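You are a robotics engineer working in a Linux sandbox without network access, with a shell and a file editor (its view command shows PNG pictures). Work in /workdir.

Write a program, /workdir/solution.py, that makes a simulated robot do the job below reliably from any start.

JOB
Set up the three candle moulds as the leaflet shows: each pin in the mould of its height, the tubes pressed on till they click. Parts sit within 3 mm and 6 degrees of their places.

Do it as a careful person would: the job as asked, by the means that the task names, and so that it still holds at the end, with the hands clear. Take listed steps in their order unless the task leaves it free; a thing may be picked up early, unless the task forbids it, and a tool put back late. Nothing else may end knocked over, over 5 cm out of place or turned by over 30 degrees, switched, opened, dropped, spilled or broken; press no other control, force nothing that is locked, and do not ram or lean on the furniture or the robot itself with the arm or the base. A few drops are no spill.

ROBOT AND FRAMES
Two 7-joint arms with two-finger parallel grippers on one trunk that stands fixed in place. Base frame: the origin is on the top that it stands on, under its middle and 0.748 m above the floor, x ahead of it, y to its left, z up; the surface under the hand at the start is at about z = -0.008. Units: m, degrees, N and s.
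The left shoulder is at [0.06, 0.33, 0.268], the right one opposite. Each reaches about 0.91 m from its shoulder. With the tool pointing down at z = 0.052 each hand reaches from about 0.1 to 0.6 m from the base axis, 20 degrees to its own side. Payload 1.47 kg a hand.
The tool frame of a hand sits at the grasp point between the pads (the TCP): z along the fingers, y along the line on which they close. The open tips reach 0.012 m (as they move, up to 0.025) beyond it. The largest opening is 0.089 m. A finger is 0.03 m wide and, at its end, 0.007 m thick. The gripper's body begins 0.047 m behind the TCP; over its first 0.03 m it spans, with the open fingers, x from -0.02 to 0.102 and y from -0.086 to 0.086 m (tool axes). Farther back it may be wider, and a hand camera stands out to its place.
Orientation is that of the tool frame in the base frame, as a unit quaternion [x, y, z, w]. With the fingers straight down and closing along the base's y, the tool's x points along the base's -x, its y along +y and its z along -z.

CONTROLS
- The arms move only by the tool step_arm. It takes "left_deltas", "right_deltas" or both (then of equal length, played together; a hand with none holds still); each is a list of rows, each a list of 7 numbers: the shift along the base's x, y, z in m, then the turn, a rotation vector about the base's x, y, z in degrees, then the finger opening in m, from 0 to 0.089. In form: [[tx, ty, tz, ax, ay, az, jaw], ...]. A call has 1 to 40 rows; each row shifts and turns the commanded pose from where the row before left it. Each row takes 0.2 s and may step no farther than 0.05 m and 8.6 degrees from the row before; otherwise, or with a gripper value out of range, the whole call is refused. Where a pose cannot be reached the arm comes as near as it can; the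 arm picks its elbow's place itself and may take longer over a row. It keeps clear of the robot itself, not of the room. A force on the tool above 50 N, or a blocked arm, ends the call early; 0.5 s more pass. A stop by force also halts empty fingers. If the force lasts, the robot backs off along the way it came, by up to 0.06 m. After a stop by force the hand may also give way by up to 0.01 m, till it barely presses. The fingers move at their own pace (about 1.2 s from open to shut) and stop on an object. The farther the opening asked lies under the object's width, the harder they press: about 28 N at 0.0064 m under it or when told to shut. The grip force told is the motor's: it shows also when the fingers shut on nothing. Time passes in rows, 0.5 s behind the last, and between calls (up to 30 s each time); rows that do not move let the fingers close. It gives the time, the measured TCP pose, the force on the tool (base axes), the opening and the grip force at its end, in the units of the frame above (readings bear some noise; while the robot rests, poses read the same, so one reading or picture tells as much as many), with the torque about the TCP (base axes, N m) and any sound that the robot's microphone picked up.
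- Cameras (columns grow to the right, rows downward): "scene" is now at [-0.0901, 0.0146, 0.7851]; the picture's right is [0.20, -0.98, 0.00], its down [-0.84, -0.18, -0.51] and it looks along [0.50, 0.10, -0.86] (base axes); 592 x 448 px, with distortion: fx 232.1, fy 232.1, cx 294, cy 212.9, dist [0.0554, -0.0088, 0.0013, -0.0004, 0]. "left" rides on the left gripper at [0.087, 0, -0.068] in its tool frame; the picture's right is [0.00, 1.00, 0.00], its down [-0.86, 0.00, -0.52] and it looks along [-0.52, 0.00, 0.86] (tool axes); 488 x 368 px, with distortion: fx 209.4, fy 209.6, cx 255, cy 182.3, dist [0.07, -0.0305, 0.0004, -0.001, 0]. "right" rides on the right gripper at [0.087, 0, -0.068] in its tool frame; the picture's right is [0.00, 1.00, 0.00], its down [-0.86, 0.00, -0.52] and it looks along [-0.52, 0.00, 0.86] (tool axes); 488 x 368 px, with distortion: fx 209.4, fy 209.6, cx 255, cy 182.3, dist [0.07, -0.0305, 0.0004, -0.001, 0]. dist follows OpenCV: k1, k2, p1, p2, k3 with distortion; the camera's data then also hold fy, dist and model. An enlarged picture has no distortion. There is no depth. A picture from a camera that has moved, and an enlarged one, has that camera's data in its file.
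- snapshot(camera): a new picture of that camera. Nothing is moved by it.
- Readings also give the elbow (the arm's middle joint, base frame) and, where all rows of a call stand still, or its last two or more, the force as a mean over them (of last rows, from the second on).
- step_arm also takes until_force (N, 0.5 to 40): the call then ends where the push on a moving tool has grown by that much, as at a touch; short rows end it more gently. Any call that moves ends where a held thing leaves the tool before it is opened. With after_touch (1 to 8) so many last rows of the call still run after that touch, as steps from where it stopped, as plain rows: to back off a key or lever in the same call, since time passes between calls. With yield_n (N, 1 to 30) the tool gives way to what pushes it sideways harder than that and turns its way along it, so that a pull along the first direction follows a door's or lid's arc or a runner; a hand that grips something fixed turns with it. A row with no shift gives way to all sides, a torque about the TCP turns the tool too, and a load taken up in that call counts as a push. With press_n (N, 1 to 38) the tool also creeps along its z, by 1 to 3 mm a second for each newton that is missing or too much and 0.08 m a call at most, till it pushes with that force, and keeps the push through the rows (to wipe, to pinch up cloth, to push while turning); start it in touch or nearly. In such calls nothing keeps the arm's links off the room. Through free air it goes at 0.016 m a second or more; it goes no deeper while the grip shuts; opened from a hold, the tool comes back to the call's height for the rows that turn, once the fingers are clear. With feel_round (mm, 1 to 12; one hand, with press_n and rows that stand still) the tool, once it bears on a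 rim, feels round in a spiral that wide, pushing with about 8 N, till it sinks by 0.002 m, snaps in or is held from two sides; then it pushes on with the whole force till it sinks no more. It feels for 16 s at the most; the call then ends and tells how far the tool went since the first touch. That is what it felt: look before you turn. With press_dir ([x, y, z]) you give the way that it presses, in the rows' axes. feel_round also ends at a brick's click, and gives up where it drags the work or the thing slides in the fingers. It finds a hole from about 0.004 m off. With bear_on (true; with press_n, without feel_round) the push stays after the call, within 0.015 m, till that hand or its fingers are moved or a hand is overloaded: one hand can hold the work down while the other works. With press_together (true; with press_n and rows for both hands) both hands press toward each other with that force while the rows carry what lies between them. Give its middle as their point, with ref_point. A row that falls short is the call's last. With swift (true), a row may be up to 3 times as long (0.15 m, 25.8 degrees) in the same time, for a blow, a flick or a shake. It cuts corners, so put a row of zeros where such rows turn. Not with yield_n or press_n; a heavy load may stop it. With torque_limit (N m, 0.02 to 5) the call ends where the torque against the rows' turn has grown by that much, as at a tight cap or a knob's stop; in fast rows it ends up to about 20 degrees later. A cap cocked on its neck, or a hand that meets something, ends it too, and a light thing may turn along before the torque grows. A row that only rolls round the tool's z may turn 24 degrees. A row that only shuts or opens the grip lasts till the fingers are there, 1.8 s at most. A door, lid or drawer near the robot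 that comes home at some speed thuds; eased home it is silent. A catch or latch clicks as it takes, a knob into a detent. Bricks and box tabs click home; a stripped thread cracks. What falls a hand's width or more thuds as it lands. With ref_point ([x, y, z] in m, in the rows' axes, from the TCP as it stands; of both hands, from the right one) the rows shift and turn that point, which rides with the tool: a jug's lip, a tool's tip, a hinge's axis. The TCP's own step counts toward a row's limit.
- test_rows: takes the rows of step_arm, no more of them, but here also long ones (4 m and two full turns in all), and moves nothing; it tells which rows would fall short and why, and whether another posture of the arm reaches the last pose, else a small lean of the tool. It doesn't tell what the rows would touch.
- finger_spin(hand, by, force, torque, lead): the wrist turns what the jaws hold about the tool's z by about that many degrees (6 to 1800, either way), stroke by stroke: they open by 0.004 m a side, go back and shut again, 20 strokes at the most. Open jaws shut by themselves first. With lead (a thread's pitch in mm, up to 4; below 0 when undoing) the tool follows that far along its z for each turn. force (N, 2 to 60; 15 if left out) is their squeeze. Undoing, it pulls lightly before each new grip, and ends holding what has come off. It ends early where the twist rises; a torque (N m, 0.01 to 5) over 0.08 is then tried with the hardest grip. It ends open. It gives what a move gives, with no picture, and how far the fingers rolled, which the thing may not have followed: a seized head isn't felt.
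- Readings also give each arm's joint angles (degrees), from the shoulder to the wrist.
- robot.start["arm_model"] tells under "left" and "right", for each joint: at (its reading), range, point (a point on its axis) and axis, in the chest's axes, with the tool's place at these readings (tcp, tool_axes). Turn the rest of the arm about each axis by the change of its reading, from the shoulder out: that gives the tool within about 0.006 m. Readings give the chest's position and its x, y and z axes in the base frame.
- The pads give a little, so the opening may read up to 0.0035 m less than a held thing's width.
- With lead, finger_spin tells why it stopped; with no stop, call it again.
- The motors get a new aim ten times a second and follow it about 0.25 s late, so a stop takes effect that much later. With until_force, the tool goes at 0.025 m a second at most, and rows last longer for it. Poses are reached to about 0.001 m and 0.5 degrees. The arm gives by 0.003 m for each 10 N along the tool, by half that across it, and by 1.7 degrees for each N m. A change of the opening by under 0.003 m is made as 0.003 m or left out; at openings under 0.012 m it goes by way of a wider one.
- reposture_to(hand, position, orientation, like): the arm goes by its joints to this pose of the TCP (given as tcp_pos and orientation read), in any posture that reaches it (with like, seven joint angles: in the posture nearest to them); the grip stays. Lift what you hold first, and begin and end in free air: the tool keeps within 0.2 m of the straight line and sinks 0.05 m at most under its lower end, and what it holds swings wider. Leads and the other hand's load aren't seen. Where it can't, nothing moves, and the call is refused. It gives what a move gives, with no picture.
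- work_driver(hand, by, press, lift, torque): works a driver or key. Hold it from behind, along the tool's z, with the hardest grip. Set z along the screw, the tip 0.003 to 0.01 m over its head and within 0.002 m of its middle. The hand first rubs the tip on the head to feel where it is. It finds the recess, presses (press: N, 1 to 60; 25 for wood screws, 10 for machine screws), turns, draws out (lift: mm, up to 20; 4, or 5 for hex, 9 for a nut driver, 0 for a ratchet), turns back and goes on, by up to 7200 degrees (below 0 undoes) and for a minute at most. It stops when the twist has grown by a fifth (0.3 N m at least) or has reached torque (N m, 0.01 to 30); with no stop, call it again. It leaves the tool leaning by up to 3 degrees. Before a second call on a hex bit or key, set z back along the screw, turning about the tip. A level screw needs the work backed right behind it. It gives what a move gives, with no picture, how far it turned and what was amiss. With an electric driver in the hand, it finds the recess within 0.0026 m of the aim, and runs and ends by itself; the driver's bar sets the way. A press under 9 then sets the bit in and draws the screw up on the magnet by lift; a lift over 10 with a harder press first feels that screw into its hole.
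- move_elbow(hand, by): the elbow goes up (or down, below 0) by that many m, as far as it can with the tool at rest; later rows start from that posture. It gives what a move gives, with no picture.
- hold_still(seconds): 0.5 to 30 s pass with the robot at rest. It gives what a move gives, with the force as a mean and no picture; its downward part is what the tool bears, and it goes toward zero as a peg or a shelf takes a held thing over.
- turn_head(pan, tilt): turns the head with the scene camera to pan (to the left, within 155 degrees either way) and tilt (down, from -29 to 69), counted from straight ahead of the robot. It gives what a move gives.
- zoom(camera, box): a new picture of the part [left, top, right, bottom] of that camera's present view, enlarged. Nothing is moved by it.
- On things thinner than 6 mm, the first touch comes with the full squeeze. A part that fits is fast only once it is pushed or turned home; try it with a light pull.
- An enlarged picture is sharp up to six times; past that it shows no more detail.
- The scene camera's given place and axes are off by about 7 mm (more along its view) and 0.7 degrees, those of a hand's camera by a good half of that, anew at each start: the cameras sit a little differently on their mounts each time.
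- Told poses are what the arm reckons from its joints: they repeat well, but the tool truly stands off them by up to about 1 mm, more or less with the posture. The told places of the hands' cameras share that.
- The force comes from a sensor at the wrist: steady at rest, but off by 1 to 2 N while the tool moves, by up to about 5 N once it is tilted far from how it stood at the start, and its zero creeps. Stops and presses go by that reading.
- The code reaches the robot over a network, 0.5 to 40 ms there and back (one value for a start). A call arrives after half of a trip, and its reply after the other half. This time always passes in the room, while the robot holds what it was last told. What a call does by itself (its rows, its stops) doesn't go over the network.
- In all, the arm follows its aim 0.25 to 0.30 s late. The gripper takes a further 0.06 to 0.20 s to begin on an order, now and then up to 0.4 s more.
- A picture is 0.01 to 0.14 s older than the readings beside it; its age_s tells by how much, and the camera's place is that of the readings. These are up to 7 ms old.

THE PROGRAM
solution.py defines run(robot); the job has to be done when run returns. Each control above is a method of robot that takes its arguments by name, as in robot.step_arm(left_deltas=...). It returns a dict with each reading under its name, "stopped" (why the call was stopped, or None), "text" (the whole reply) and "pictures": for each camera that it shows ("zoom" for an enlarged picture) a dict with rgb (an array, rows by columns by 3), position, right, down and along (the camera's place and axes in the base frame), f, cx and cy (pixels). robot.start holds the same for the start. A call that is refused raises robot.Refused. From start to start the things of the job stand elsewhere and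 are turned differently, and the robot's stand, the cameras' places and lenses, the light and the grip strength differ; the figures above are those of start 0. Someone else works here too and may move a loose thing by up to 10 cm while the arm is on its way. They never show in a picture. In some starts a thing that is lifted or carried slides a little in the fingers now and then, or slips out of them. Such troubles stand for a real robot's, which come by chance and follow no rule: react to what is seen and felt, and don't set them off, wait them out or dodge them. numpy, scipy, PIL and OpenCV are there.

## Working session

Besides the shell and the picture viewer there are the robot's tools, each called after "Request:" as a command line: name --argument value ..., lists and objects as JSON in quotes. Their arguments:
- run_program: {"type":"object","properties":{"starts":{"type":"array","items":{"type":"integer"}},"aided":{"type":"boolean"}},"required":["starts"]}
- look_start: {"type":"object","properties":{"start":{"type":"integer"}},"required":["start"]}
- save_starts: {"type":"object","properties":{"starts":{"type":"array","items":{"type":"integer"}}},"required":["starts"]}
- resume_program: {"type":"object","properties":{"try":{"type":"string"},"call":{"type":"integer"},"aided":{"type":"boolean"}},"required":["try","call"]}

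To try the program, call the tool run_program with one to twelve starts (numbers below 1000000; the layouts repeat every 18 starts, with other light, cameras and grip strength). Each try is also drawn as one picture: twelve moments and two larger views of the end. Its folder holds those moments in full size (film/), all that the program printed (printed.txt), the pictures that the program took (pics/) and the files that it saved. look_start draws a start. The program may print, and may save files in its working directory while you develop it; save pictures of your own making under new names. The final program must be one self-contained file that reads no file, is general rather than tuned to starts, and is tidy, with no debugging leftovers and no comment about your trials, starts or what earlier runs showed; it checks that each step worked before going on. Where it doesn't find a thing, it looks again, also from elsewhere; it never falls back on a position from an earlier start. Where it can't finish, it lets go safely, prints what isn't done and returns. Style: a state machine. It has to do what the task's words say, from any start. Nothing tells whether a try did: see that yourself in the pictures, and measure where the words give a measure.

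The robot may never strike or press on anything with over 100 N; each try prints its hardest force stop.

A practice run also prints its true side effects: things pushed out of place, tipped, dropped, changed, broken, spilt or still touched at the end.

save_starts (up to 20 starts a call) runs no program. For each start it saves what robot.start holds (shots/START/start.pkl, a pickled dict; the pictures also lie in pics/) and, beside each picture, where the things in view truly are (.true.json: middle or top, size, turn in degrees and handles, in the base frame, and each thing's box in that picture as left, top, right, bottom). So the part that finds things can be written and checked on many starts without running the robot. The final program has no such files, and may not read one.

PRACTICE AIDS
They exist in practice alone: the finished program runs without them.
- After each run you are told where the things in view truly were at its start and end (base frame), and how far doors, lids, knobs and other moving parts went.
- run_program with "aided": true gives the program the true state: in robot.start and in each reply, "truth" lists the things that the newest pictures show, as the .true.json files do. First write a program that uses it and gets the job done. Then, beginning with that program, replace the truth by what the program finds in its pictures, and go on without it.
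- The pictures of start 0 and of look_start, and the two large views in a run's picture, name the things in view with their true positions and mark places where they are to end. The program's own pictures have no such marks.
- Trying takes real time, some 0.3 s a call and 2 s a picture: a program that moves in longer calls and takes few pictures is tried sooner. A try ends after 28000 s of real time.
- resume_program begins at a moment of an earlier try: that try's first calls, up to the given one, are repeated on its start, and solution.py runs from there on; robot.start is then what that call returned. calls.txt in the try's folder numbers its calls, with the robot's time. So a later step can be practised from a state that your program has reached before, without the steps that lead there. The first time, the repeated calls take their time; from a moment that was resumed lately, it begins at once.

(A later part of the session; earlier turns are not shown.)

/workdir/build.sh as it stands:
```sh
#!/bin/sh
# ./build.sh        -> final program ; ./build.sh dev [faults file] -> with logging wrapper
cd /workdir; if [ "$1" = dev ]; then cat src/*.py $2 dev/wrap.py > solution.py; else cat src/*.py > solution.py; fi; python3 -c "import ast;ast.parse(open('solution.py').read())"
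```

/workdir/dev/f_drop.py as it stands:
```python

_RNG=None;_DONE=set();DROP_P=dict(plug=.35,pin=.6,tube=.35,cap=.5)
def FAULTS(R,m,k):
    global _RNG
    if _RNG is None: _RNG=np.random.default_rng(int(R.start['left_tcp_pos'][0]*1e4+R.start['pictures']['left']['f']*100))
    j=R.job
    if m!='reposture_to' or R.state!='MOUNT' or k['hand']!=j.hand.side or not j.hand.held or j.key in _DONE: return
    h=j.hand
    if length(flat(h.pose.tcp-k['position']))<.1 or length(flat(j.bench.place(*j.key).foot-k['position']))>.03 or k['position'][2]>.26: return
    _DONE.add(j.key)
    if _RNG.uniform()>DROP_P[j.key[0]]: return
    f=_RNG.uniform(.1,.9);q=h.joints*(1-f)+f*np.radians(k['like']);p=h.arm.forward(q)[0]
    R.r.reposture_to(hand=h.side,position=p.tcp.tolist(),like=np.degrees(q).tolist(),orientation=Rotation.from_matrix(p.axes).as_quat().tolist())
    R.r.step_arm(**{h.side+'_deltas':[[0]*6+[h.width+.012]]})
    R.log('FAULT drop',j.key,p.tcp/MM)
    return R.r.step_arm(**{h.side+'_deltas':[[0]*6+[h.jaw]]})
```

```bash
cd /workdir && grep -h -B1 "slipped out" runs/0[2-3][0-68-9]_*/log.txt | grep -v "^--" | paste - - | cut -c1-230 | awk '{print}' | tail -60; sed -e 's/uniform(.1,.9)/uniform(.88,1)/' -e 's/pin=.6/pin=.8/' dev/f_drop.py > dev/f_drop2.py; ./build.sh dev dev/f_drop2.py
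```

```text
  #69 144.5 l hold [318.1 175.5  90.9] yaw -150  F [0.3, -0.1, -0.3]  w 26.8/0  	PRINT Setback in MOUNT: the medium plug slipped out of the left hand.
  #69 145.1 l hold [389.8 285.6  86.1] yaw 90  F [0.1, 0.3, -0.3]  w 19.2/0  	PRINT Setback in MOUNT: the small plug slipped out of the left hand.
  #69 149.0 l hold [440.8  89.7  90.1] yaw 75  F [0.0, 0.2, 0.1]  w 22.8/0  	PRINT Setback in MOUNT: the small plug slipped out of the left hand.
  #70 147.6 l hold [365.  281.8  86.9] yaw 71  F [0.0, -0.3, -0.4]  w 20.8/0  	PRINT Setback in MOUNT: the small plug slipped out of the left hand.
  #119 245.0 l hold [423.4 338.9 109.9] yaw 88  F [0.0, 0.3, 0.4]  w 32.3/0  	PRINT Setback in MOUNT: the large plug slipped out of the left hand.
  #174 336.8 l hold [312.3 153.9 112.4] yaw -0  F [-0.2, -0.1, 0.3]  w 26.1/0  	PRINT Setback in MOUNT: the medium plug slipped out of the left hand.
  #252 459.7 l repo [312.3 159.9 139.3] yaw 45 [ 32 -26   2 157   1  48  78] F [0.0, -0.2, 0.3]  w 0.0/23  	PRINT Setback in MOUNT: the medium pin slipped out of the left hand.
  #423 887.1 l step [295.8 154.4  19.3] yaw 13  F [-0.4, 0.7, 2.0]  w 0.0/22 row 1 (left hand): the force on the tool passed its limit at 50 N (the rea 	PRINT Setback in PICK: the medium pin slipped out of the left hand.
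  #500 1021.3 r repo [ 381.1 -544.3  239.7] yaw -113 [-35 -20   1 136   0  60  79] F [-0.3, -0.4, 0.8] [0.07, -0.02, 0.01] w 0.0/20  	PRINT Setback in MOUNT: the small cap slipped out of the right hand.
  #69 155.7 l hold [324.8 103.1  86.4] yaw 77  F [0.0, 0.2, -0.2]  w 20.8/0  	PRINT Setback in MOUNT: the small plug slipped out of the left hand.
  #280 542.4 l repo [245.6  35.8 243.5] yaw 26 [ 52 -28   5 141   2  62  82] F [-0.3, 0.4, -0.1]  w 0.0/22  	PRINT Setback in MOUNT: the large pin slipped out of the left hand.
  #259 503.8 r repo [309.1   3.9 171. ] yaw 45 [ 45  -6   8 133   1  53   7] F [-0.2, -0.2, -0.2]  w 0.0/23  	PRINT Setback in MOUNT: the medium tube slipped out of the right hand.
  #420 765.4 r repo [ 449.8 -242.7  203.2] yaw -55 [ 12 -13   0 136   0  55  68] F [-0.1, -0.4, 0.5] [0.08, -0.01, 0.0] w 0.0/21  	PRINT Setback in MOUNT: the small cap slipped out of the right hand.
  #443 812.9 r repo [ 297.9 -105.8  124.6] yaw 60 [ 42 -19   1 155   1  44 -17] F [-0.1, -0.2, 0.1] [0.04, -0.03, 0.0] w 0.0/22  	PRINT Setback in MOUNT: the medium cap slipped out of the right hand.
  #129 246.1 l hold [281.5 183.1  89. ] yaw 50  F [0.5, 0.7, -0.3]  w 35.3/0  	PRINT Setback in MOUNT: the large plug slipped out of the left hand.
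  #190 359.9 l repo [327.3 135.1 177.9] yaw 28 [ 34 -25   2 150   1  53  63] F [0.6, 0.3, -0.6]  w 0.0/23  	PRINT Setback in MOUNT: the small pin slipped out of the left hand.
  #212 419.8 l repo [283.6 439.9 141.7] yaw 86 [-26 -40   0 166   0  54  60] F [0.3, 0.6, -0.4]  w 0.0/23  	PRINT Setback in MOUNT: the medium pin slipped out of the left hand.
  #245 515.2 l repo [221.5  57.7 220. ] yaw 27 [ 55 -33   4 149   2  61  85] F [0.3, 0.1, -0.7]  w 0.0/23  	PRINT Setback in MOUNT: the large pin slipped out of the left hand.
  #347 703.4 l hold [370.9 129.4  45.5] yaw -112  F [0.7, -0.4, -0.4]  w 0.0/23  	PRINT Setback in PICK: the small pin slipped out of the left hand.
  #622 1156.9 r repo [240.2 -24.5 102.4] yaw 45 [ 55 -10   5 151   1  39  14] F [-0.3, -1.2, 0.6] [0.19, -0.03, 0.04] w 0.0/21  	PRINT Setback in MOUNT: the large cap slipped out of the right hand.
  #286 492.8 r hold [ 367.2 -261.1   66.1] yaw 169  F [0.7, 0.5, 0.3]  w 0.0/23  	PRINT Setback in PICK: the small tube slipped out of the right hand.
  #266 501.0 l hold [267.7 452.  117. ] yaw -15  F [-0.3, 0.2, 0.6]  w 0.0/23  	PRINT Setback in PICK: the medium pin slipped out of the left hand.
  #171 317.2 l hold [308.7 455.2 118.2] yaw 45  F [-1.0, -0.1, 0.3]  w 0.0/23  	PRINT Setback in PICK: the medium pin slipped out of the left hand.
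  #303 723.9 l hold [259.9 381.6 104.3] yaw 15  F [0.2, 0.3, 0.1]  w 0.0/23  	PRINT Setback in PICK: the small pin slipped out of the left hand.
  #346 853.8 l hold [259.8 382.4 104.5] yaw -45  F [0.1, 0.3, 0.1]  w 0.0/23  	PRINT Setback in PICK: the small pin slipped out of the left hand.
  #328 595.3 r hold [ 374.6 -347.5   60.1] yaw -157  F [1.1, 0.5, 1.2]  w 0.0/22  	PRINT Setback in PICK: the large tube slipped out of the right hand.
  #350 634.8 r hold [ 372.2 -341.2   59.7] yaw -160  F [1.0, 0.0, 0.3]  w 0.0/19  	PRINT Setback in PICK: the large tube slipped out of the right hand.
  #197 392.6 l hold [277.9 510.1 105.9] yaw -15  F [0.3, -0.4, 0.3]  w 0.0/23  	PRINT Setback in PICK: the medium pin slipped out of the left hand.
  #228 471.0 l hold [342.3  82.  131.6] yaw 45  F [0.3, -0.3, 0.2]  w 0.0/23  	PRINT Setback in MOUNT: the medium pin slipped out of the left hand.
  #160 323.9 l hold [193.4  58.8 126.1] yaw -60  F [-0.1, 0.1, 0.2]  w 0.0/22  	PRINT Setback in MOUNT: the small pin slipped out of the left hand.
  #251 582.8 l hold [260.3 397.5 129.5] yaw -15  F [0.2, 0.0, -0.3]  w 0.0/22  	PRINT Setback in PICK: the large pin slipped out of the left hand.
```

Request:
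run_program --starts '[120,121,122,123,124,125]' --aided true

```text
start 120: the program ran to its end; ended at 1733 s after 795 calls; force stops 0; side effects: none; picture: runs/039_start120/film.png
truly, at the start (base frame, m): mould plate middle [0.232, 0.196, 0.004], turned 177.0 degrees; small mould plug middle [0.354, 0.409, 0.01], turned -90.0 degrees; small centring cap middle [0.361, -0.234, 0.007], turned -3.0 degrees; medium mould plug middle [0.354, 0.333, 0.01], turned -90.0 degrees; medium centring cap middle [0.272, -0.229, 0.007], turned -3.0 degrees; large mould plug middle [0.354, 0.485, 0.01], turned -90.0 degrees; long wick pin middle [0.25, 0.408, 0.046], turned -90.0 degrees; large centring cap middle [0.183, -0.225, 0.007], turned -3.0 degrees; small mould tube middle [0.365, -0.145, 0.024], turned -3.0 degrees; medium mould tube middle [0.188, -0.136, 0.032], turned -3.0 degrees; large mould tube middle [0.314, -0.353, 0.018], turned -160.0 degrees; leaflet middle [0.542, 0.099, 0.128], turned -93.0 degrees; yellow t-shirt middle [0.518, -0.296, 0.03], its own corners (two of the hem, then the upper outer ends) [[0.42, -0.323, -0.001], [0.511, -0.331, -0.003], [0.582, -0.372, 0.0], [0.489, -0.199, -0.003]], the middle of its top edge [0.615, -0.262, 0.006], 23% lying open; tube tray middle [0.274, -0.185, 0.001], turned -3.0 degrees
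truly, at the end (base frame, m): mould plate middle [0.232, 0.196, 0.004], turned 177.0 degrees; small mould plug middle [0.322, 0.191, 0.016], turned -90.0 degrees; short wick pin middle [0.363, 0.176, 0.007], turned -15.0 degrees; small centring cap middle [0.361, -0.234, 0.007], turned -3.0 degrees; medium mould plug middle [0.232, 0.197, 0.016], turned -119.0 degrees; medium wick pin middle [0.232, 0.197, 0.052], turned -150.0 degrees; medium centring cap middle [0.232, 0.197, 0.075], turned 176.0 degrees; large mould plug middle [0.142, 0.201, 0.016], turned 74.0 degrees; long wick pin middle [0.142, 0.201, 0.059], turned -136.0 degrees; large centring cap middle [0.143, 0.201, 0.089], turned 177.0 degrees; small mould tube middle [0.365, -0.145, 0.024], turned -3.0 degrees; medium mould tube middle [0.232, 0.197, 0.044], turned -15.0 degrees; large mould tube middle [0.142, 0.201, 0.051], turned -164.0 degrees; plug tray middle [0.31, 0.409, 0.006], turned -90.0 degrees; creased cotton square middle [0.448, 0.874, 0.136], its own corners [[0.279, 1.032, 0.138], [0.259, 0.767, 0.136], [0.602, 0.73, 0.139], [0.622, 0.996, 0.137]], 100% lying open; ironing board middle [0.445, 0.875, -0.306], turned -3.0 degrees
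[99] Setback in MOUNT: the medium plug slipped out of the left hand.
[216] Setback in MOUNT: the small pin slipped out of the left hand.
[234] Setback in PICK: the fingers did not get round the small pin.
[253] Setback in PICK: the small pin slipped out of the right hand.
[290] Setback in MOUNT: the small pin slipped out of the right hand.
[371] Setback in MOUNT: the large pin slipped out of the left hand.
[426] Setback in MOUNT: the small pin slipped out of the right hand.
[475] Setback in PICK: the small pin is not where it was.
[493] Setback in PICK: the small pin is not where it was.
[508] Setback in PICK: the small pin is not where it was.
[572] Setback in MOUNT: the large tube slipped out of the left hand.
[595] Setback in PICK: the large tube is not where it was.
[669] Setback in MOUNT: the medium cap slipped out of the right hand.
[784] Not done: small pin, small tube, small cap.

start 121: the program ran to its end; ended at 1202 s after 619 calls; force stops 0; side effects: none; picture: runs/039_start121/film.png
truly, at the start (base frame, m): mould plate middle [0.285, 0.103, 0.002], turned -153.0 degrees; small mould plug middle [0.411, 0.404, 0.009], turned -83.0 degrees; short wick pin middle [0.313, 0.321, 0.032], turned -83.0 degrees; small centring cap middle [0.32, -0.279, 0.005], turned -90.0 degrees; medium mould plug middle [0.42, 0.325, 0.009], turned -83.0 degrees; medium centring cap middle [0.32, -0.195, 0.005], turned -90.0 degrees; large mould plug middle [0.402, 0.484, 0.009], turned -83.0 degrees; large centring cap middle [0.321, -0.11, 0.005], turned -90.0 degrees; small mould tube middle [0.388, -0.352, 0.011], turned 93.0 degrees; medium mould tube middle [0.411, -0.111, 0.032], turned -90.0 degrees; large mould tube middle [0.416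, -0.235, 0.022], turned -14.0 degrees; leaflet middle [0.625, 0.153, 0.126], turned -90.0 degrees; yellow t-shirt middle [0.613, -0.287, 0.028], its own corners (two of the hem, then the upper outer ends) [[0.517, -0.318, -0.003], [0.609, -0.322, -0.005], [0.681, -0.359, -0.002], [0.58, -0.192, -0.005]], the middle of its top edge [0.708, -0.247, 0.004], 23% lying open; tube tray middle [0.365, -0.195, 0.0], turned -90.0 degrees
truly, at the end (base frame, m): mould plate middle [0.285, 0.103, 0.002], turned -153.0 degrees; small mould plug middle [0.37, 0.146, 0.015], turned -96.0 degrees; short wick pin middle [0.37, 0.146, 0.045], turned -86.0 degrees; small centring cap middle [0.371, 0.145, 0.062], turned 28.0 degrees; medium mould plug middle [0.285, 0.102, 0.015], turned -90.0 degrees; medium centring cap middle [0.285, 0.103, 0.077], turned -153.0 degrees; large mould plug middle [0.201, 0.06, 0.015], turned 29.0 degrees; long wick pin middle [0.18, 0.099, 0.006], turned 104.0 degrees; large centring cap middle [0.321, -0.11, 0.005], turned -90.0 degrees; small mould tube middle [0.37, 0.146, 0.037], turned 161.0 degrees; medium mould tube middle [0.285, 0.102, 0.045], turned -136.0 degrees; large mould tube middle [0.411, -0.253, 0.022], turned -107.0 degrees; plug tray middle [0.364, 0.399, 0.004], turned -83.0 degrees; creased cotton square middle [0.483, 0.878, 0.134], its own corners [[0.305, 1.028, 0.136], [0.299, 0.762, 0.134], [0.644, 0.743, 0.137], [0.65, 1.009, 0.135]], 100% lying open; iron middle [0.13, 0.881, 0.215], turned -90.0 degrees; ironing board middle [0.479, 0.879, -0.308], turned 0.0 degrees
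[177] Setback in MOUNT: the medium pin slipped out of the left hand.
[253] Setback in MOUNT: the large pin slipped out of the left hand.
[276] Setback in PICK: the fingers did not get round the large pin.
[287] Setback in PICK: the fingers did not get round the large pin.
[298] Setback in PICK: the fingers did not get round the large pin.
[309] Setback in PICK: the fingers did not get round the large pin.
[320] Setback in PICK: the fingers did not get round the large pin.
[331] Setback in PICK: the fingers did not get round the large pin.
[342] Setback in PICK: the fingers did not get round the large pin.
[405] Setback in MOUNT: the small tube slipped out of the left hand.
[494] Setback in MOUNT: the small cap slipped out of the right hand.
[610] Not done: large pin, large tube, large cap.

start 122: the program ran to its end; ended at 1712 s after 973 calls; force stops 0; side effects: none; picture: runs/039_start122/film.png
truly, at the start (base frame, m): mould plate middle [0.238, 0.073, 0.0], turned -6.0 degrees; small mould plug middle [0.32, 0.391, 0.006], turned -96.0 degrees; small centring cap middle [0.24, -0.253, 0.003], turned -90.0 degrees; medium mould plug middle [0.312, 0.315, 0.006], turned -96.0 degrees; medium centring cap middle [0.24, -0.175, 0.003], turned -90.0 degrees; large mould plug middle [0.328, 0.467, 0.006], turned -96.0 degrees; large centring cap middle [0.24, -0.097, 0.003], turned -90.0 degrees; small mould tube middle [0.348, -0.324, 0.008], turned -108.0 degrees; medium mould tube middle [0.334, -0.097, 0.028], turned -90.0 degrees; large mould tube middle [0.296, -0.243, 0.018], turned 158.0 degrees; leaflet middle [0.543, 0.105, 0.124], turned -91.0 degrees; yellow t-shirt middle [0.541, -0.263, 0.026], its own corners (two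 of the hem, then the upper outer ends) [[0.445, -0.297, -0.005], [0.537, -0.299, -0.007], [0.61, -0.334, -0.004], [0.505, -0.169, -0.007]], the middle of its top edge [0.635, -0.222, 0.002], 23% lying open; tube tray middle [0.287, -0.175, -0.003], turned -90.0 degrees
truly, at the end (base frame, m): mould plate middle [0.238, 0.074, 0.0], turned -6.0 degrees; small mould plug middle [0.148, 0.082, 0.012], turned -153.0 degrees; small centring cap middle [0.24, -0.253, 0.003], turned -90.0 degrees; medium mould plug middle [0.238, 0.074, 0.012], turned -91.0 degrees; medium centring cap middle [0.239, 0.073, 0.071], turned 173.0 degrees; large mould plug middle [0.327, 0.064, 0.012], turned -37.0 degrees; long wick pin middle [0.327, 0.064, 0.055], turned -125.0 degrees; large centring cap middle [0.327, 0.064, 0.086], turned 174.0 degrees; small mould tube middle [0.135, -0.004, 0.016], turned -84.0 degrees; medium mould tube middle [0.238, 0.074, 0.04], turned -106.0 degrees; large mould tube middle [0.327, 0.064, 0.048], turned -90.0 degrees; plug tray middle [0.276, 0.396, 0.001], turned -96.0 degrees; creased cotton square middle [0.387, 0.899, 0.132], its own corners [[0.207, 1.045, 0.133], [0.206, 0.779, 0.132], [0.551, 0.767, 0.135], [0.551, 1.033, 0.133]], 100% lying open; ironing board middle [0.384, 0.9, -0.31], turned 1.0 degrees
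[69] Setback in MOUNT: the small plug slipped out of the left hand.
[145] Setback in MOUNT: the large plug slipped out of the left hand.
[191] Setback in MOUNT: the medium pin slipped out of the left hand.
[233] Setback in MOUNT: the small pin slipped out of the left hand.
[505] Setback in MOUNT: the small tube slipped out of the left hand.
[553] Setback in PICK: the small tube does not lie still.
[570] Setback in PICK: the small tube does not lie still.
[587] Setback in PICK: the small tube does not lie still.
[604] Setback in PICK: the small tube does not lie still.
[621] Setback in PICK: the small tube does not lie still.
[638] Setback in PICK: the small tube does not lie still.
[655] Setback in PICK: the small tube does not lie still.
[795] Setback in MOUNT: the large cap does not go home.
[824] Setback in MOUNT: the large cap has missed its pin.
[851] Setback in MOUNT: the large cap has missed its pin.
[897] Setback in VERIFY: the large cap is not in its place.
[962] Not done: small tube, small cap.

start 123: the program ran to its end; ended at 1673 s after 802 calls; force stops 0; side effects: none; picture: runs/039_start123/film.png
truly, at the start (base frame, m): mould plate middle [0.34, 0.112, 0.006], turned -16.0 degrees; small mould plug middle [0.423, 0.361, 0.013], turned -102.0 degrees; small centring cap middle [0.259, -0.279, 0.009], turned -96.0 degrees; medium mould plug middle [0.406, 0.284, 0.013], turned -102.0 degrees; medium wick pin middle [0.335, 0.452, 0.043], turned -102.0 degrees; medium centring cap middle [0.267, -0.199, 0.009], turned -96.0 degrees; large mould plug middle [0.44, 0.437, 0.013], turned -102.0 degrees; long wick pin middle [0.321, 0.381, 0.05], turned -102.0 degrees; large centring cap middle [0.276, -0.12, 0.009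], turned -96.0 degrees; small mould tube middle [0.387, -0.268, 0.019], turned -5.0 degrees; medium mould tube middle [0.372, -0.13, 0.035], turned -96.0 degrees; large mould tube middle [0.363, -0.209, 0.042], turned -96.0 degrees; leaflet middle [0.609, 0.058, 0.131], turned -95.0 degrees; yellow t-shirt middle [0.558, -0.327, 0.032], its own corners (two of the hem, then the upper outer ends) [[0.458, -0.347, 0.001], [0.549, -0.361, -0.001], [0.617, -0.407, 0.002], [0.535, -0.228, -0.001]], the middle of its top edge [0.656, -0.298, 0.009], 23% lying open; tube tray middle [0.315, -0.204, 0.003], turned -96.0 degrees; plug tray middle [0.379, 0.371, 0.008], turned -102.0 degrees
truly, at the end (base frame, m): mould plate middle [0.34, 0.112, 0.006], turned -16.0 degrees; small mould plug middle [0.251, 0.137, 0.019], turned -150.0 degrees; small centring cap middle [0.251, 0.136, 0.064], turned -17.0 degrees; medium mould plug middle [0.34, 0.112, 0.019], turned -93.0 degrees; medium centring cap middle [0.34, 0.112, 0.079], turned -16.0 degrees; large mould plug middle [0.429, 0.087, 0.019], turned -75.0 degrees; long wick pin middle [0.429, 0.087, 0.063], turned -104.0 degrees; large centring cap middle [0.429, 0.087, 0.095], turned 164.0 degrees; small mould tube middle [0.251, 0.137, 0.04], turned -7.0 degrees; medium mould tube middle [0.34, 0.112, 0.048], turned -110.0 degrees; large mould tube middle [0.429, 0.087, 0.055], turned -96.0 degrees; plug tray middle [0.379, 0.371, 0.008], turned -102.0 degrees; creased cotton square middle [0.563, 0.846, 0.138], its own corners [[0.404, 1.014, 0.14], [0.367, 0.751, 0.138], [0.707, 0.692, 0.141], [0.743, 0.956, 0.139]], 100% lying open; yellow t-shirt middle [0.558, -0.327, 0.032], its own corners (two of the hem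, then the upper outer ends) [[0.458, -0.347, 0.001], [0.549, -0.361, -0.001], [0.617, -0.407, 0.002], [0.535, -0.228, -0.001]], the middle of its top edge [0.656, -0.298, 0.009], 23% lying open; ironing board middle [0.559, 0.847, -0.303], turned -7.0 degrees
[166] Setback in MOUNT: the small pin slipped out of the left hand.
[259] Setback in MOUNT: the medium pin slipped out of the left hand.
[329] Setback in MOUNT: the large pin slipped out of the left hand.
[362] Setback in PICK: the large pin is not where it was.
[397] Setback in PICK: the fingers did not get round the large pin.
[412] Setback in PICK: the fingers did not get round the large pin.
[453] Setback in PICK: the fingers did not get round the large pin.
[494] Setback in PICK: the large pin does not lie still.
[606] Setback in PICK: the small tube is not where it was.
[685] Setback in MOUNT: the small cap slipped out of the right hand.
[776] Setback in VERIFY: the small cap is not in its place.
[793] All three moulds are set up.

start 124: the program ran to its end; ended at 2217 s after 1024 calls; force stops 0; side effects: none; picture: runs/039_start124/film.png
truly, at the start (base frame, m): mould plate middle [0.373, 0.104, 0.004], turned 153.0 degrees; small mould plug middle [0.439, 0.343, 0.01], turned -99.0 degrees; short wick pin middle [0.332, 0.295, 0.03], turned -99.0 degrees; small centring cap middle [0.292, -0.34, 0.007], turned -97.0 degrees; medium mould plug middle [0.427, 0.271, 0.01], turned -99.0 degrees; medium centring cap middle [0.301, -0.26, 0.007], turned -97.0 degrees; large mould plug middle [0.45, 0.414, 0.01], turned -99.0 degrees; long wick pin middle [0.343, 0.356, 0.044], turned -99.0 degrees; large centring cap middle [0.311, -0.179, 0.007], turned -97.0 degrees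; small mould tube middle [0.468, -0.335, 0.012], turned -27.0 degrees; medium mould tube middle [0.4, -0.19, 0.03], turned -97.0 degrees; large mould tube middle [0.39, -0.271, 0.037], turned -97.0 degrees; yellow t-shirt middle [0.582, -0.385, 0.03], its own corners (two of the hem, then the upper outer ends) [[0.482, -0.405, -0.001], [0.573, -0.42, -0.002], [0.641, -0.465, 0.0], [0.559, -0.287, -0.003]], the middle of its top edge [0.68, -0.357, 0.007], 23% lying open; leaflet middle [0.642, 0.114, 0.129], turned -99.0 degrees; tube tray middle [0.346, -0.265, 0.002], turned -97.0 degrees; plug tray middle [0.397, 0.349, 0.005], turned -99.0 degrees
truly, at the end (base frame, m): mould plate middle [0.34, 0.162, 0.004], turned 145.0 degrees; small mould plug middle [0.41, 0.114, 0.015], turned -91.0 degrees; short wick pin middle [0.41, 0.114, 0.042], turned -104.0 degrees; small centring cap middle [0.41, 0.113, 0.057], turned -36.0 degrees; medium mould plug middle [0.34, 0.162, 0.015], turned -76.0 degrees; medium centring cap middle [0.34, 0.163, 0.071], turned 144.0 degrees; large mould plug middle [0.27, 0.211, 0.015], turned -121.0 degrees; long wick pin middle [0.316, 0.213, 0.01], turned 48.0 degrees; large centring cap middle [0.311, -0.179, 0.007], turned -97.0 degrees; small mould tube middle [0.41, 0.114, 0.035], turned -91.0 degrees; medium mould tube middle [0.34, 0.162, 0.042], turned -129.0 degrees; large mould tube middle [0.391, -0.271, 0.037], turned -97.0 degrees; iron middle [0.238, 0.831, 0.216], turned -97.0 degrees; creased cotton square middle [0.588, 0.787, 0.137], its own corners [[0.429, 0.956, 0.138], [0.392, 0.693, 0.136], [0.732, 0.634, 0.139], [0.769, 0.897, 0.137]], 100% lying open; plug tray middle [0.399, 0.353, 0.005], turned -100.0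 degrees; yellow t-shirt middle [0.582, -0.385, 0.03], its own corners (two of the hem, then the upper outer ends) [[0.482, -0.405, -0.001], [0.573, -0.42, -0.002], [0.641, -0.465, 0.0], [0.559, -0.287, -0.003]], the middle of its top edge [0.68, -0.357, 0.007], 23% lying open
[22] Setback in SURVEY: the views of the plate disagree.
[118] Setback in MOUNT: the small plug slipped out of the left hand.
[191] Setback in MOUNT: the medium pin slipped out of the left hand.
[260] Setback in MOUNT: the small pin slipped out of the left hand.
[290] Setback in MOUNT: the large pin slipped out of the left hand.
[331] Setback in PICK: the large pin is not where it was.
[538] Setback in PICK: the fingers did not get round the small pin.
[564] Setback in HAND_OVER: the small pin slipped out of the right hand.
[626] Setback in PICK: no hand reaches the large pin.
[627] Setback in PICK: no hand reaches the large pin.
[628] Setback in PICK: no hand reaches the large pin.
[629] Setback in PICK: no hand reaches the large pin.
[630] Setback in PICK: no hand reaches the large pin.
[631] Setback in PICK: no hand reaches the large pin.
[648] Setback in MOUNT: the medium tube slipped out of the right hand.
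[711] Setback in MOUNT: the medium tube does not go home.
[723] Setback in PICK: the medium tube is not where it was.
[855] Setback in MOUNT: the medium tube does not go home.
[931] Setback in MOUNT: the small cap slipped out of the right hand.
[1011] Not done: large pin, large tube, large cap.

start 125: the program ran to its end; ended at 1332 s after 712 calls; force stops 0; side effects: none; picture: runs/039_start125/film.png
truly, at the start (base frame, m): mould plate middle [0.227, 0.076, -0.002], turned 10.0 degrees; small mould plug middle [0.361, 0.35, 0.005], turned -100.0 degrees; small centring cap middle [0.234, -0.295, 0.001], turned -96.0 degrees; medium mould plug middle [0.347, 0.273, 0.005], turned -100.0 degrees; medium centring cap middle [0.243, -0.216, 0.001], turned -96.0 degrees; large mould plug middle [0.375, 0.426, 0.005], turned -100.0 degrees; long wick pin middle [0.256, 0.367, 0.042], turned -100.0 degrees; large centring cap middle [0.252, -0.136, 0.001], turned -96.0 degrees; small mould tube middle [0.352, -0.324, 0.011], turned -175.0 degrees; medium mould tube middle [0.344, -0.147, 0.027], turned -96.0 degrees; large mould tube middle [0.335, -0.226, 0.034], turned -96.0 degrees; leaflet middle [0.558, 0.055, 0.123], turned -91.0 degrees; tube tray middle [0.289, -0.221, -0.004], turned -96.0 degrees; yellow t-shirt middle [0.526, -0.33, 0.024], its own corners (two of the hem, then the upper outer ends) [[0.427, -0.355, -0.007], [0.519, -0.365, -0.008], [0.589, -0.407, -0.006], [0.499, -0.233, -0.009]], the middle of its top edge [0.623, -0.297, 0.001], 23% lying open
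truly, at the end (base frame, m): mould plate middle [0.227, 0.076, -0.002], turned 10.0 degrees; small mould plug middle [0.138, 0.059, 0.011], turned 73.0 degrees; small centring cap middle [0.138, 0.059, 0.056], turned 10.0 degrees; medium mould plug middle [0.228, 0.076, 0.011], turned -91.0 degrees; medium centring cap middle [0.243, -0.216, 0.001], turned -96.0 degrees; large mould plug middle [0.318, 0.093, 0.011], turned -16.0 degrees; long wick pin middle [0.318, 0.092, 0.055], turned -98.0 degrees; large centring cap middle [0.318, 0.092, 0.086], turned -170.0 degrees; small mould tube middle [0.138, 0.059, 0.032], turned -94.0 degrees; medium mould tube middle [-0.015, -0.257, 0.01], turned 52.0 degrees; large mould tube middle [0.318, 0.093, 0.047], turned -36.0 degrees; creased cotton square middle [0.476, 0.841, 0.131], its own corners [[0.309, 1.002, 0.132], [0.285, 0.737, 0.13], [0.627, 0.695, 0.134], [0.651, 0.96, 0.131]], 100% lying open; plug tray middle [0.316, 0.357, 0.0], turned -100.0 degrees; iron middle [0.124, 0.868, 0.209], turned -94.0 degrees; ironing board middle [0.473, 0.843, -0.311], turned -4.0 degrees; yellow t-shirt middle [0.526, -0.33, 0.024], its own corners (two of the hem, then the upper outer ends) [[0.427, -0.355, -0.007], [0.519, -0.365, -0.008], [0.589, -0.407, -0.006], [0.499, -0.233, -0.009]], the middle of its top edge [0.623, -0.297, 0.001], 23% lying open
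[62] Setback in PICK: the medium plug is not where it was.
[114] Setback in MOUNT: the medium plug slipped out of the left hand.
[141] Setback in PICK: the medium plug does not lie still.
[215] Setback in MOUNT: the small pin slipped out of the left hand.
[240] Setback in MOUNT: the medium pin slipped out of the left hand.
[324] Setback in MOUNT: the medium pin slipped out of the right hand.
[413] Setback in MOUNT: the medium tube slipped out of the right hand.
[525] Setback in PICK: the left hand does not get to [-0.1 -0.2  0.1].
[534] Setback in PICK: the left hand does not get to [-0.1 -0.2  0.1].
[543] Setback in PICK: the left hand does not get to [-0.1 -0.2  0.1].
[552] Setback in PICK: the left hand does not get to [-0.1 -0.2  0.1].
[561] Setback in PICK: the left hand does not get to [-0.1 -0.2  0.1].
[570] Setback in PICK: the left hand does not get to [-0.1 -0.2  0.1].
[579] Setback in PICK: the left hand does not get to [-0.1 -0.2  0.1].
[644] Setback in MOUNT: the large cap slipped out of the right hand.
[701] Not done: medium tube, medium cap.
```

```bash
cd /workdir; dev/L 039_start120 214 292 190 | grep -v "sight .* \(stand\|cap\|tube\)" | head -120
```

```text
 #214 429.6 l repo [370.7 -113.3 470.2] yaw 31 [54 -22 1 135 3 0 78] F [0.0 0.4 -0.1] w 3.8/25 
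 #215 431.6 l repo [278.9 18.1 257.4] yaw 25 [52 -22 3 135 1 62 79] F [0.0 -0.3 -0.1] w 3.8/26 
FAULT drop ('pin' 0) [322.6 182. 131.9]
 #216 438.2 l repo [322.4 181.7 132.1] yaw -112 [30 -26 -1 158 -1 47 -82] F [0.0 0.2 0.0] w 0.0/22 
PRINT Setback in MOUNT: the small pin slipped out of the left hand.
== LET_GO ('pin' 0) t 438.2 cpu 63
 #217 439.5 l step [321.9 181.6 200.3] yaw -112 F [-0.3 0.0 -0.1] w 0.0/23 
== FIND ('pin' 0) t 439.5 cpu 63
 #218 443.3 l repo [279.2 281.6 321.7] yaw 62 [9 -47 -6 139 7 92 68] F [-0.1 0.1 -0.1] w 0.0/22 
 plate small plate [230.7 195.7 5.5] tilt 0.0 sc 0.63 err [-1.3 -0.3 1.5] ttilt 0 yaw 176.5 scale 0.976 table -4.3 [(0.975 [-0.004 0.011] 177.0)]
 #220 445.3 l step [279.4 281.4 321.4] yaw 62 F [-0.2 0.2 0.0] w 50.0/0 
 #221 448.1 l repo [320.3 190.3 151.9] yaw 42 [28 -29 0 157 0 52 70] F [-0.1 0.3 -0.6] w 50.0/0 
 #223 451.0 l repo [320.2 190. 151.5] yaw -58 [28 -29 0 158 0 52 -30] F [0.3 0.1 -0.2] w 50.0/0 
 study small pin [339.1 208.8 21.8] tilt 63.2 sc 0.70 err [-0.9 -0.2 0.8] ttilt 117
== PICK ('pin' 0) t 451.0 cpu 72
 grasp cost 1.05 spare 18
 #225 459.7 l repo [318.7 181.5 168.2] yaw -47 [29 -30 0 155 0 55 -17] F [0.0 0.5 0.0] w 50.0/0 
 #226 460.6 l step [318.7 181.4 168.2] yaw -47 F [0.1 0.3 -0.1] w 59.8/0 
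 sight small pin [338.8 208.6 21.8] tilt 62.7 sc 0.67 err [-1.2 -0.4 0.8] ttilt 117 moved [-0.3 -0.2 -0. ]
 grasp cost 1.03 spare 18
 #228 463.6 l repo [318.8 180.9 103.1] yaw -127 [30 -21 0 161 0 41 -96] F [0.0 0.1 -0.1] w 59.8/0 
 sight small pin [340. 210.1 20.9] tilt 62.5 sc 0.42 err [-0. 1.1 -0.1] ttilt 117 moved [1.1 1.4 -0.9]
 sight small pin [338.6 208.3 22. ] tilt 62.7 sc 0.70 err [-1.4 -0.7 1. ] ttilt 117 moved [-1.3 -1.8 1.1]
 grasp cost 1.01 spare 18
 #230 466.1 l step [318.8 180.9 103.3] yaw -127 F [0.1 0.1 0.0] w 22.0/0 
 #231 470.1 l step? [318. 181. 58.5] yaw -127 F [0.0 0.1 0.0] w 22.0/0 
 #232 471.4 l step [318. 181. 59.4] yaw -127 F [0.0 0.0 -0.1] w 0.0/23 
 #233 472.7 l step [318. 181. 59.4] yaw -127 F [-0.1 0.0 -0.2] w 22.0/0 
 #234 473.7 l step [318. 181.7 118.1] yaw -127 F [0.1 0.2 0.0] w 22.0/0 
PRINT Setback in PICK: the fingers did not get round the small pin.
== LET_GO ('pin' 0) t 473.7 cpu 74
 #235 475.0 l step [318.8 181.4 199.9] yaw -127 F [-0.4 -0.1 -0.2] w 22.0/0 
== PICK ('pin' 0) t 475.0 cpu 74
 grasp cost 3.39 spare 18
 #236 479.5 l repo [347.1 561.7 331.2] yaw -59 [-129 13 100 100 -11 106 -86] F [-0.1 -0.4 0.1] w 22.0/0 
 #237 484.4 r repo [343.3 215.2 317.6] yaw 133 [61 31 2 60 -1 89 -70] F [-0.7 0.0 0.1] w 58.1/0 
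 #238 486.2 r step [344.9 215.8 146.8] yaw 134 F [-0.3 0.2 -0.1] w 58.1/0 
 #239 487.4 r step [344.2 215. 146.7] yaw 134 F [-0.7 0.0 0.0] w 60.9/0 
 sight small pin [342.1 211.6 22. ] tilt 62.7 sc 0.67 err [-0.9 0.6 2. ] ttilt 115 moved [3.5 3.3 -0. ]
 grasp cost 2.99 spare 18
 #241 489.8 r step [344.2 215.1 271.7] yaw 134 F [-0.5 -0.1 -0.1] w 60.9/0 
 #242 494.3 r repo [347. -561. 330.3] yaw 59 [-130 13 102 100 -11 106 -86] F [-0.4 -0.1 -0.1] w 60.9/0 
 #243 498.2 l repo [318.6 186.1 103.3] yaw -132 [29 -22 0 162 0 41 -103] F [0.0 0.0 -0.3] w 22.0/0 
 #244 499.6 l step [319.6 186.3 103.1] yaw -132 F [0.1 0.1 -0.5] w 59.8/0 
 sight small pin [341.9 211. 19.3] tilt 62.8 sc 0.46 err [-1.1 0. -0.7] ttilt 115 moved [-0.2 -0.6 -2.7]
 sight small pin [342.3 211.5 21.4] tilt 64.9 sc 0.70 err [-0.7 0.5 1.4] ttilt 115 moved [0.4 0.5 2.1]
 grasp cost 3.35 spare 18
 #246 504.5 l repo [347.6 561.4 330.7] yaw -59 [-130 12 100 100 -11 106 -86] F [0.5 -0.4 -0.4] w 59.8/0 
 #247 509.5 r repo [348.5 218.6 302.5] yaw 49 [62 32 1 61 0 87 13] F [-0.4 0.1 -0.2] w 60.9/0 
 #248 511.6 r step [348.6 219.1 82.2] yaw 49 F [-0.4 0.5 1.1] w 61.2/0 
 #249 513.2 r step [348.1 218.4 81.4] yaw 49 F [-0.6 0.0 -0.2] w 22.0/0 
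 #250 517.1 r step? [348. 218.7 36.8] yaw 49 F [-0.7 0.0 -0.1] w 22.0/0 
 #251 518.5 r step [348. 218.7 36.8] yaw 49 F [-0.5 0.1 -0.2] w 3.5/25 
 #252 519.9 r step [348. 218.4 67. ] yaw 49 F [-0.6 0.0 -0.1] w 0.0/22 row 4 (right hand): the held thing left the tool; the commanded pose is no 
 #253 521.9 r hold [348.1 218.3 66.9] yaw 49 F [-0.8 -0.3 0.0] w 0.0/22 
PRINT Setback in PICK: the small pin slipped out of the right hand.
== LET_GO ('pin' 0) t 521.9 cpu 78
 #254 523.6 r step [347.5 218.6 201. ] yaw 49 F [-0.6 -0.1 -0.1] w 0.0/22 
== FIND ('pin' 0) t 523.6 cpu 78
 #255 524.7 r step [348.1 218.3 226.6] yaw 49 F [-0.6 0.0 0.1] w 0.0/22 
 #256 529.1 r repo [347. -561.9 330. ] yaw 59 [-130 13 101 100 -11 106 -86] F [-0.9 -0.3 -0.1] w 0.0/23 
 #257 533.0 l repo [278.5 280.5 321.5] yaw 62 [10 -47 -5 140 7 92 68] F [-0.1 -0.3 -0.3] w 59.8/0 
 plate small plate [230.7 195.6 5.5] tilt 0.0 sc 0.63 err [-1.3 -0.4 1.5] ttilt 0 yaw 176.3 scale 0.976 table -4.3 [(0.975 [-0.004 0.011] 177.0)]
 #259 536.3 l repo [319.9 189.5 151.5] yaw 22 [28 -29 0 158 0 52 50] F [0.2 -0.1 -0.7] w 59.8/0 
 #261 539.2 l repo [320.2 189.5 151.3] yaw -78 [29 -29 -1 158 0 52 -50] F [0.0 0.0 -0.2] w 59.8/0 
 study small pin [341.6 211.4 19.9] tilt 63.4 sc 0.69 err [-0.4 0.4 -0.1] ttilt 116
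== PICK ('pin' 0) t 539.2 cpu 88
 grasp cost 3.52 spare 18
 #263 548.8 l repo [319.8 185.9 165.9] yaw -50 [29 -31 0 156 0 55 -21] F [-0.2 -0.3 -0.4] w 59.8/0 
 sight small pin [340.9 210.2 20.8] tilt 63.1 sc 0.67 err [-1.1 -0.8 0.8] ttilt 116 moved [-0.6 -1.2 0.9]
 grasp cost 3.51 spare 18
 #265 551.8 l repo [319.4 184.4 101.7] yaw -130 [30 -21 -1 161 -1 41 -100] F [0.1 -0.3 0.3] w 59.8/0 
 sight small pin [343.1 213.4 16.3] tilt 63.2 sc 0.33 err [1.1 2.4 -3.7] ttilt 116 moved [2.2 3.1 -4.5]
 sight small pin [341.3 211.2 19.5] tilt 63.8 sc 0.64 err [-0.7 0.2 -0.5] ttilt 116 moved [-1.8 -2.2 3.2]
 grasp cost 3.63 spare 18
 #267 554.2 l step [319.5 184.4 101.9] yaw -130 F [0.1 -0.2 0.1] w 22.0/0 
 #268 558.0 l step? [318.9 184.6 55. ] yaw -130 F [0.2 0.0 0.0] w 22.0/0 
 #269 559.3 l step [318.9 184.9 55.6] yaw -130 F [0.3 -0.2 -0.2] w 3.5/26 
 #270 560.7 l step [318.6 185. 85.7] yaw -130 F [0.2 -0.3 0.0] w 3.5/25 
== HAND_OVER ('pin' 0) t 560.7 cpu 90
 load small pin [341. 211.3 49.6] tilt 116.2 sc 0.64 err [-1. -0.7 -0.4] ttilt 115 in tool [-5.6 0. 22. ] [-51.4 -0. ]
 #272 562.1 r step [347.6 -561.4 330.3] yaw 59 F [-0.8 -0.1 0.0] w 24.1/0 
 #273 563.0 l step [318.1 184.8 110. ] yaw -130 F [-0.2 -0.3 -0.2] w 3.5/25 
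 #274 567.6 l repo [329.7 35.3 145.8] yaw 90 [35 -12 -7 158 92 48 41] F [0.1 0.0 -0.1] w 3.5/26 
 #275 572.0 r repo [330. -138. 233.5] yaw -0 [53 -50 -47 164 33 43 -9] F [-0.5 0.2 -0.4] w 24.1/0 
 #276 573.0 r step [329.9 -104.1 211.7] yaw 0 F [-0.7 0.1 -0.2] w 24.1/0 
 #277 574.0 l hold [329.8 35.4 145.8] yaw 90 F [0.0 -0.2 0.0] w 3.5/26 
 load small pin [329.6 -13.5 156.1] tilt 58.0 sc 0.64 err [-0.4 0.5 -0.9] ttilt 57 in tool [-5.6 0. 22. ] [-51.4 -0. ]
 #279 575.0 r step [329.6 -74.7 195.1] yaw 0 F [-0.9 0.0 0.1] w 24.1/0 
 #280 576.0 l hold [329.8 35.4 145.8] yaw 90 F [0.1 -0.2 -0.1] w 3.5/26 
 load small pin [329.6 -13.5 156.1] tilt 58.0 sc 0.64 err [-0.4 0.5 -0.9] ttilt 57 in tool [-5.6 0. 22. ] [-51.4 -0. ]
 #282 579.3 r step? [329.3 -44.6 176.5] yaw -0 F [-0.7 0.0 0.0] w 24.1/0 
 #283 580.6 r step [329.2 -44.5 176.4] yaw -0 F [-0.6 -0.1 -0.2] w 3.5/26 
 release 126.7 high
 #284 581.8 l step [329.9 35.4 145.8] yaw 90 F [0.0 -0.3 0.0] w 18.9/0 
 #285 583.2 l step [329.8 112.3 192.7] yaw 90 F [-0.2 -0.5 -0.2] w 18.9/0 
 #286 584.2 r hold [329.2 -44.5 176.5] yaw -0 F [-0.7 0.0 -0.2] w 3.5/26 
== MOUNT ('pin' 0) t 584.2 cpu 90
 #287 585.5 l step [329.7 112.2 243.5] yaw 90 F [0.1 0.0 -0.1] w 18.9/0 
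 #288 589.4 l repo [347.6 561.9 330.9] yaw -59 [-130 12 101 100 -11 106 -86] F [0.4 -0.2 0.1] w 18.9/0 
 #289 591.5 r repo [368.9 89.4 240.7] yaw 36 [75 8 -33 110 33 65 -9] F [-4.5 3.1 -3.4] w 0.0/23 ght hand): the held thing left the tool; the commanded pose is now the mea {'heard': 'thud thu
 #290 593.5 r hold [378. 83.5 247. ] yaw 35 F [-0.6 -0.1 0.1] w 0.0/23 
PRINT Setback in MOUNT: the small pin slipped out of the right hand.
== LET_GO ('pin' 0) t 593.5 cpu 91
 #291 594.5 r step [377.9 83.5 246.9] yaw 35 F [-0.6 -0.1 -0.1] w 0.0/22 
== FIND ('pin' 0) t 594.5 cpu 91
 #292 596.2 l step [347.6 562.3 330.3] yaw -59 F [0.3 -0.3 0.3] w 88.9/0 
```

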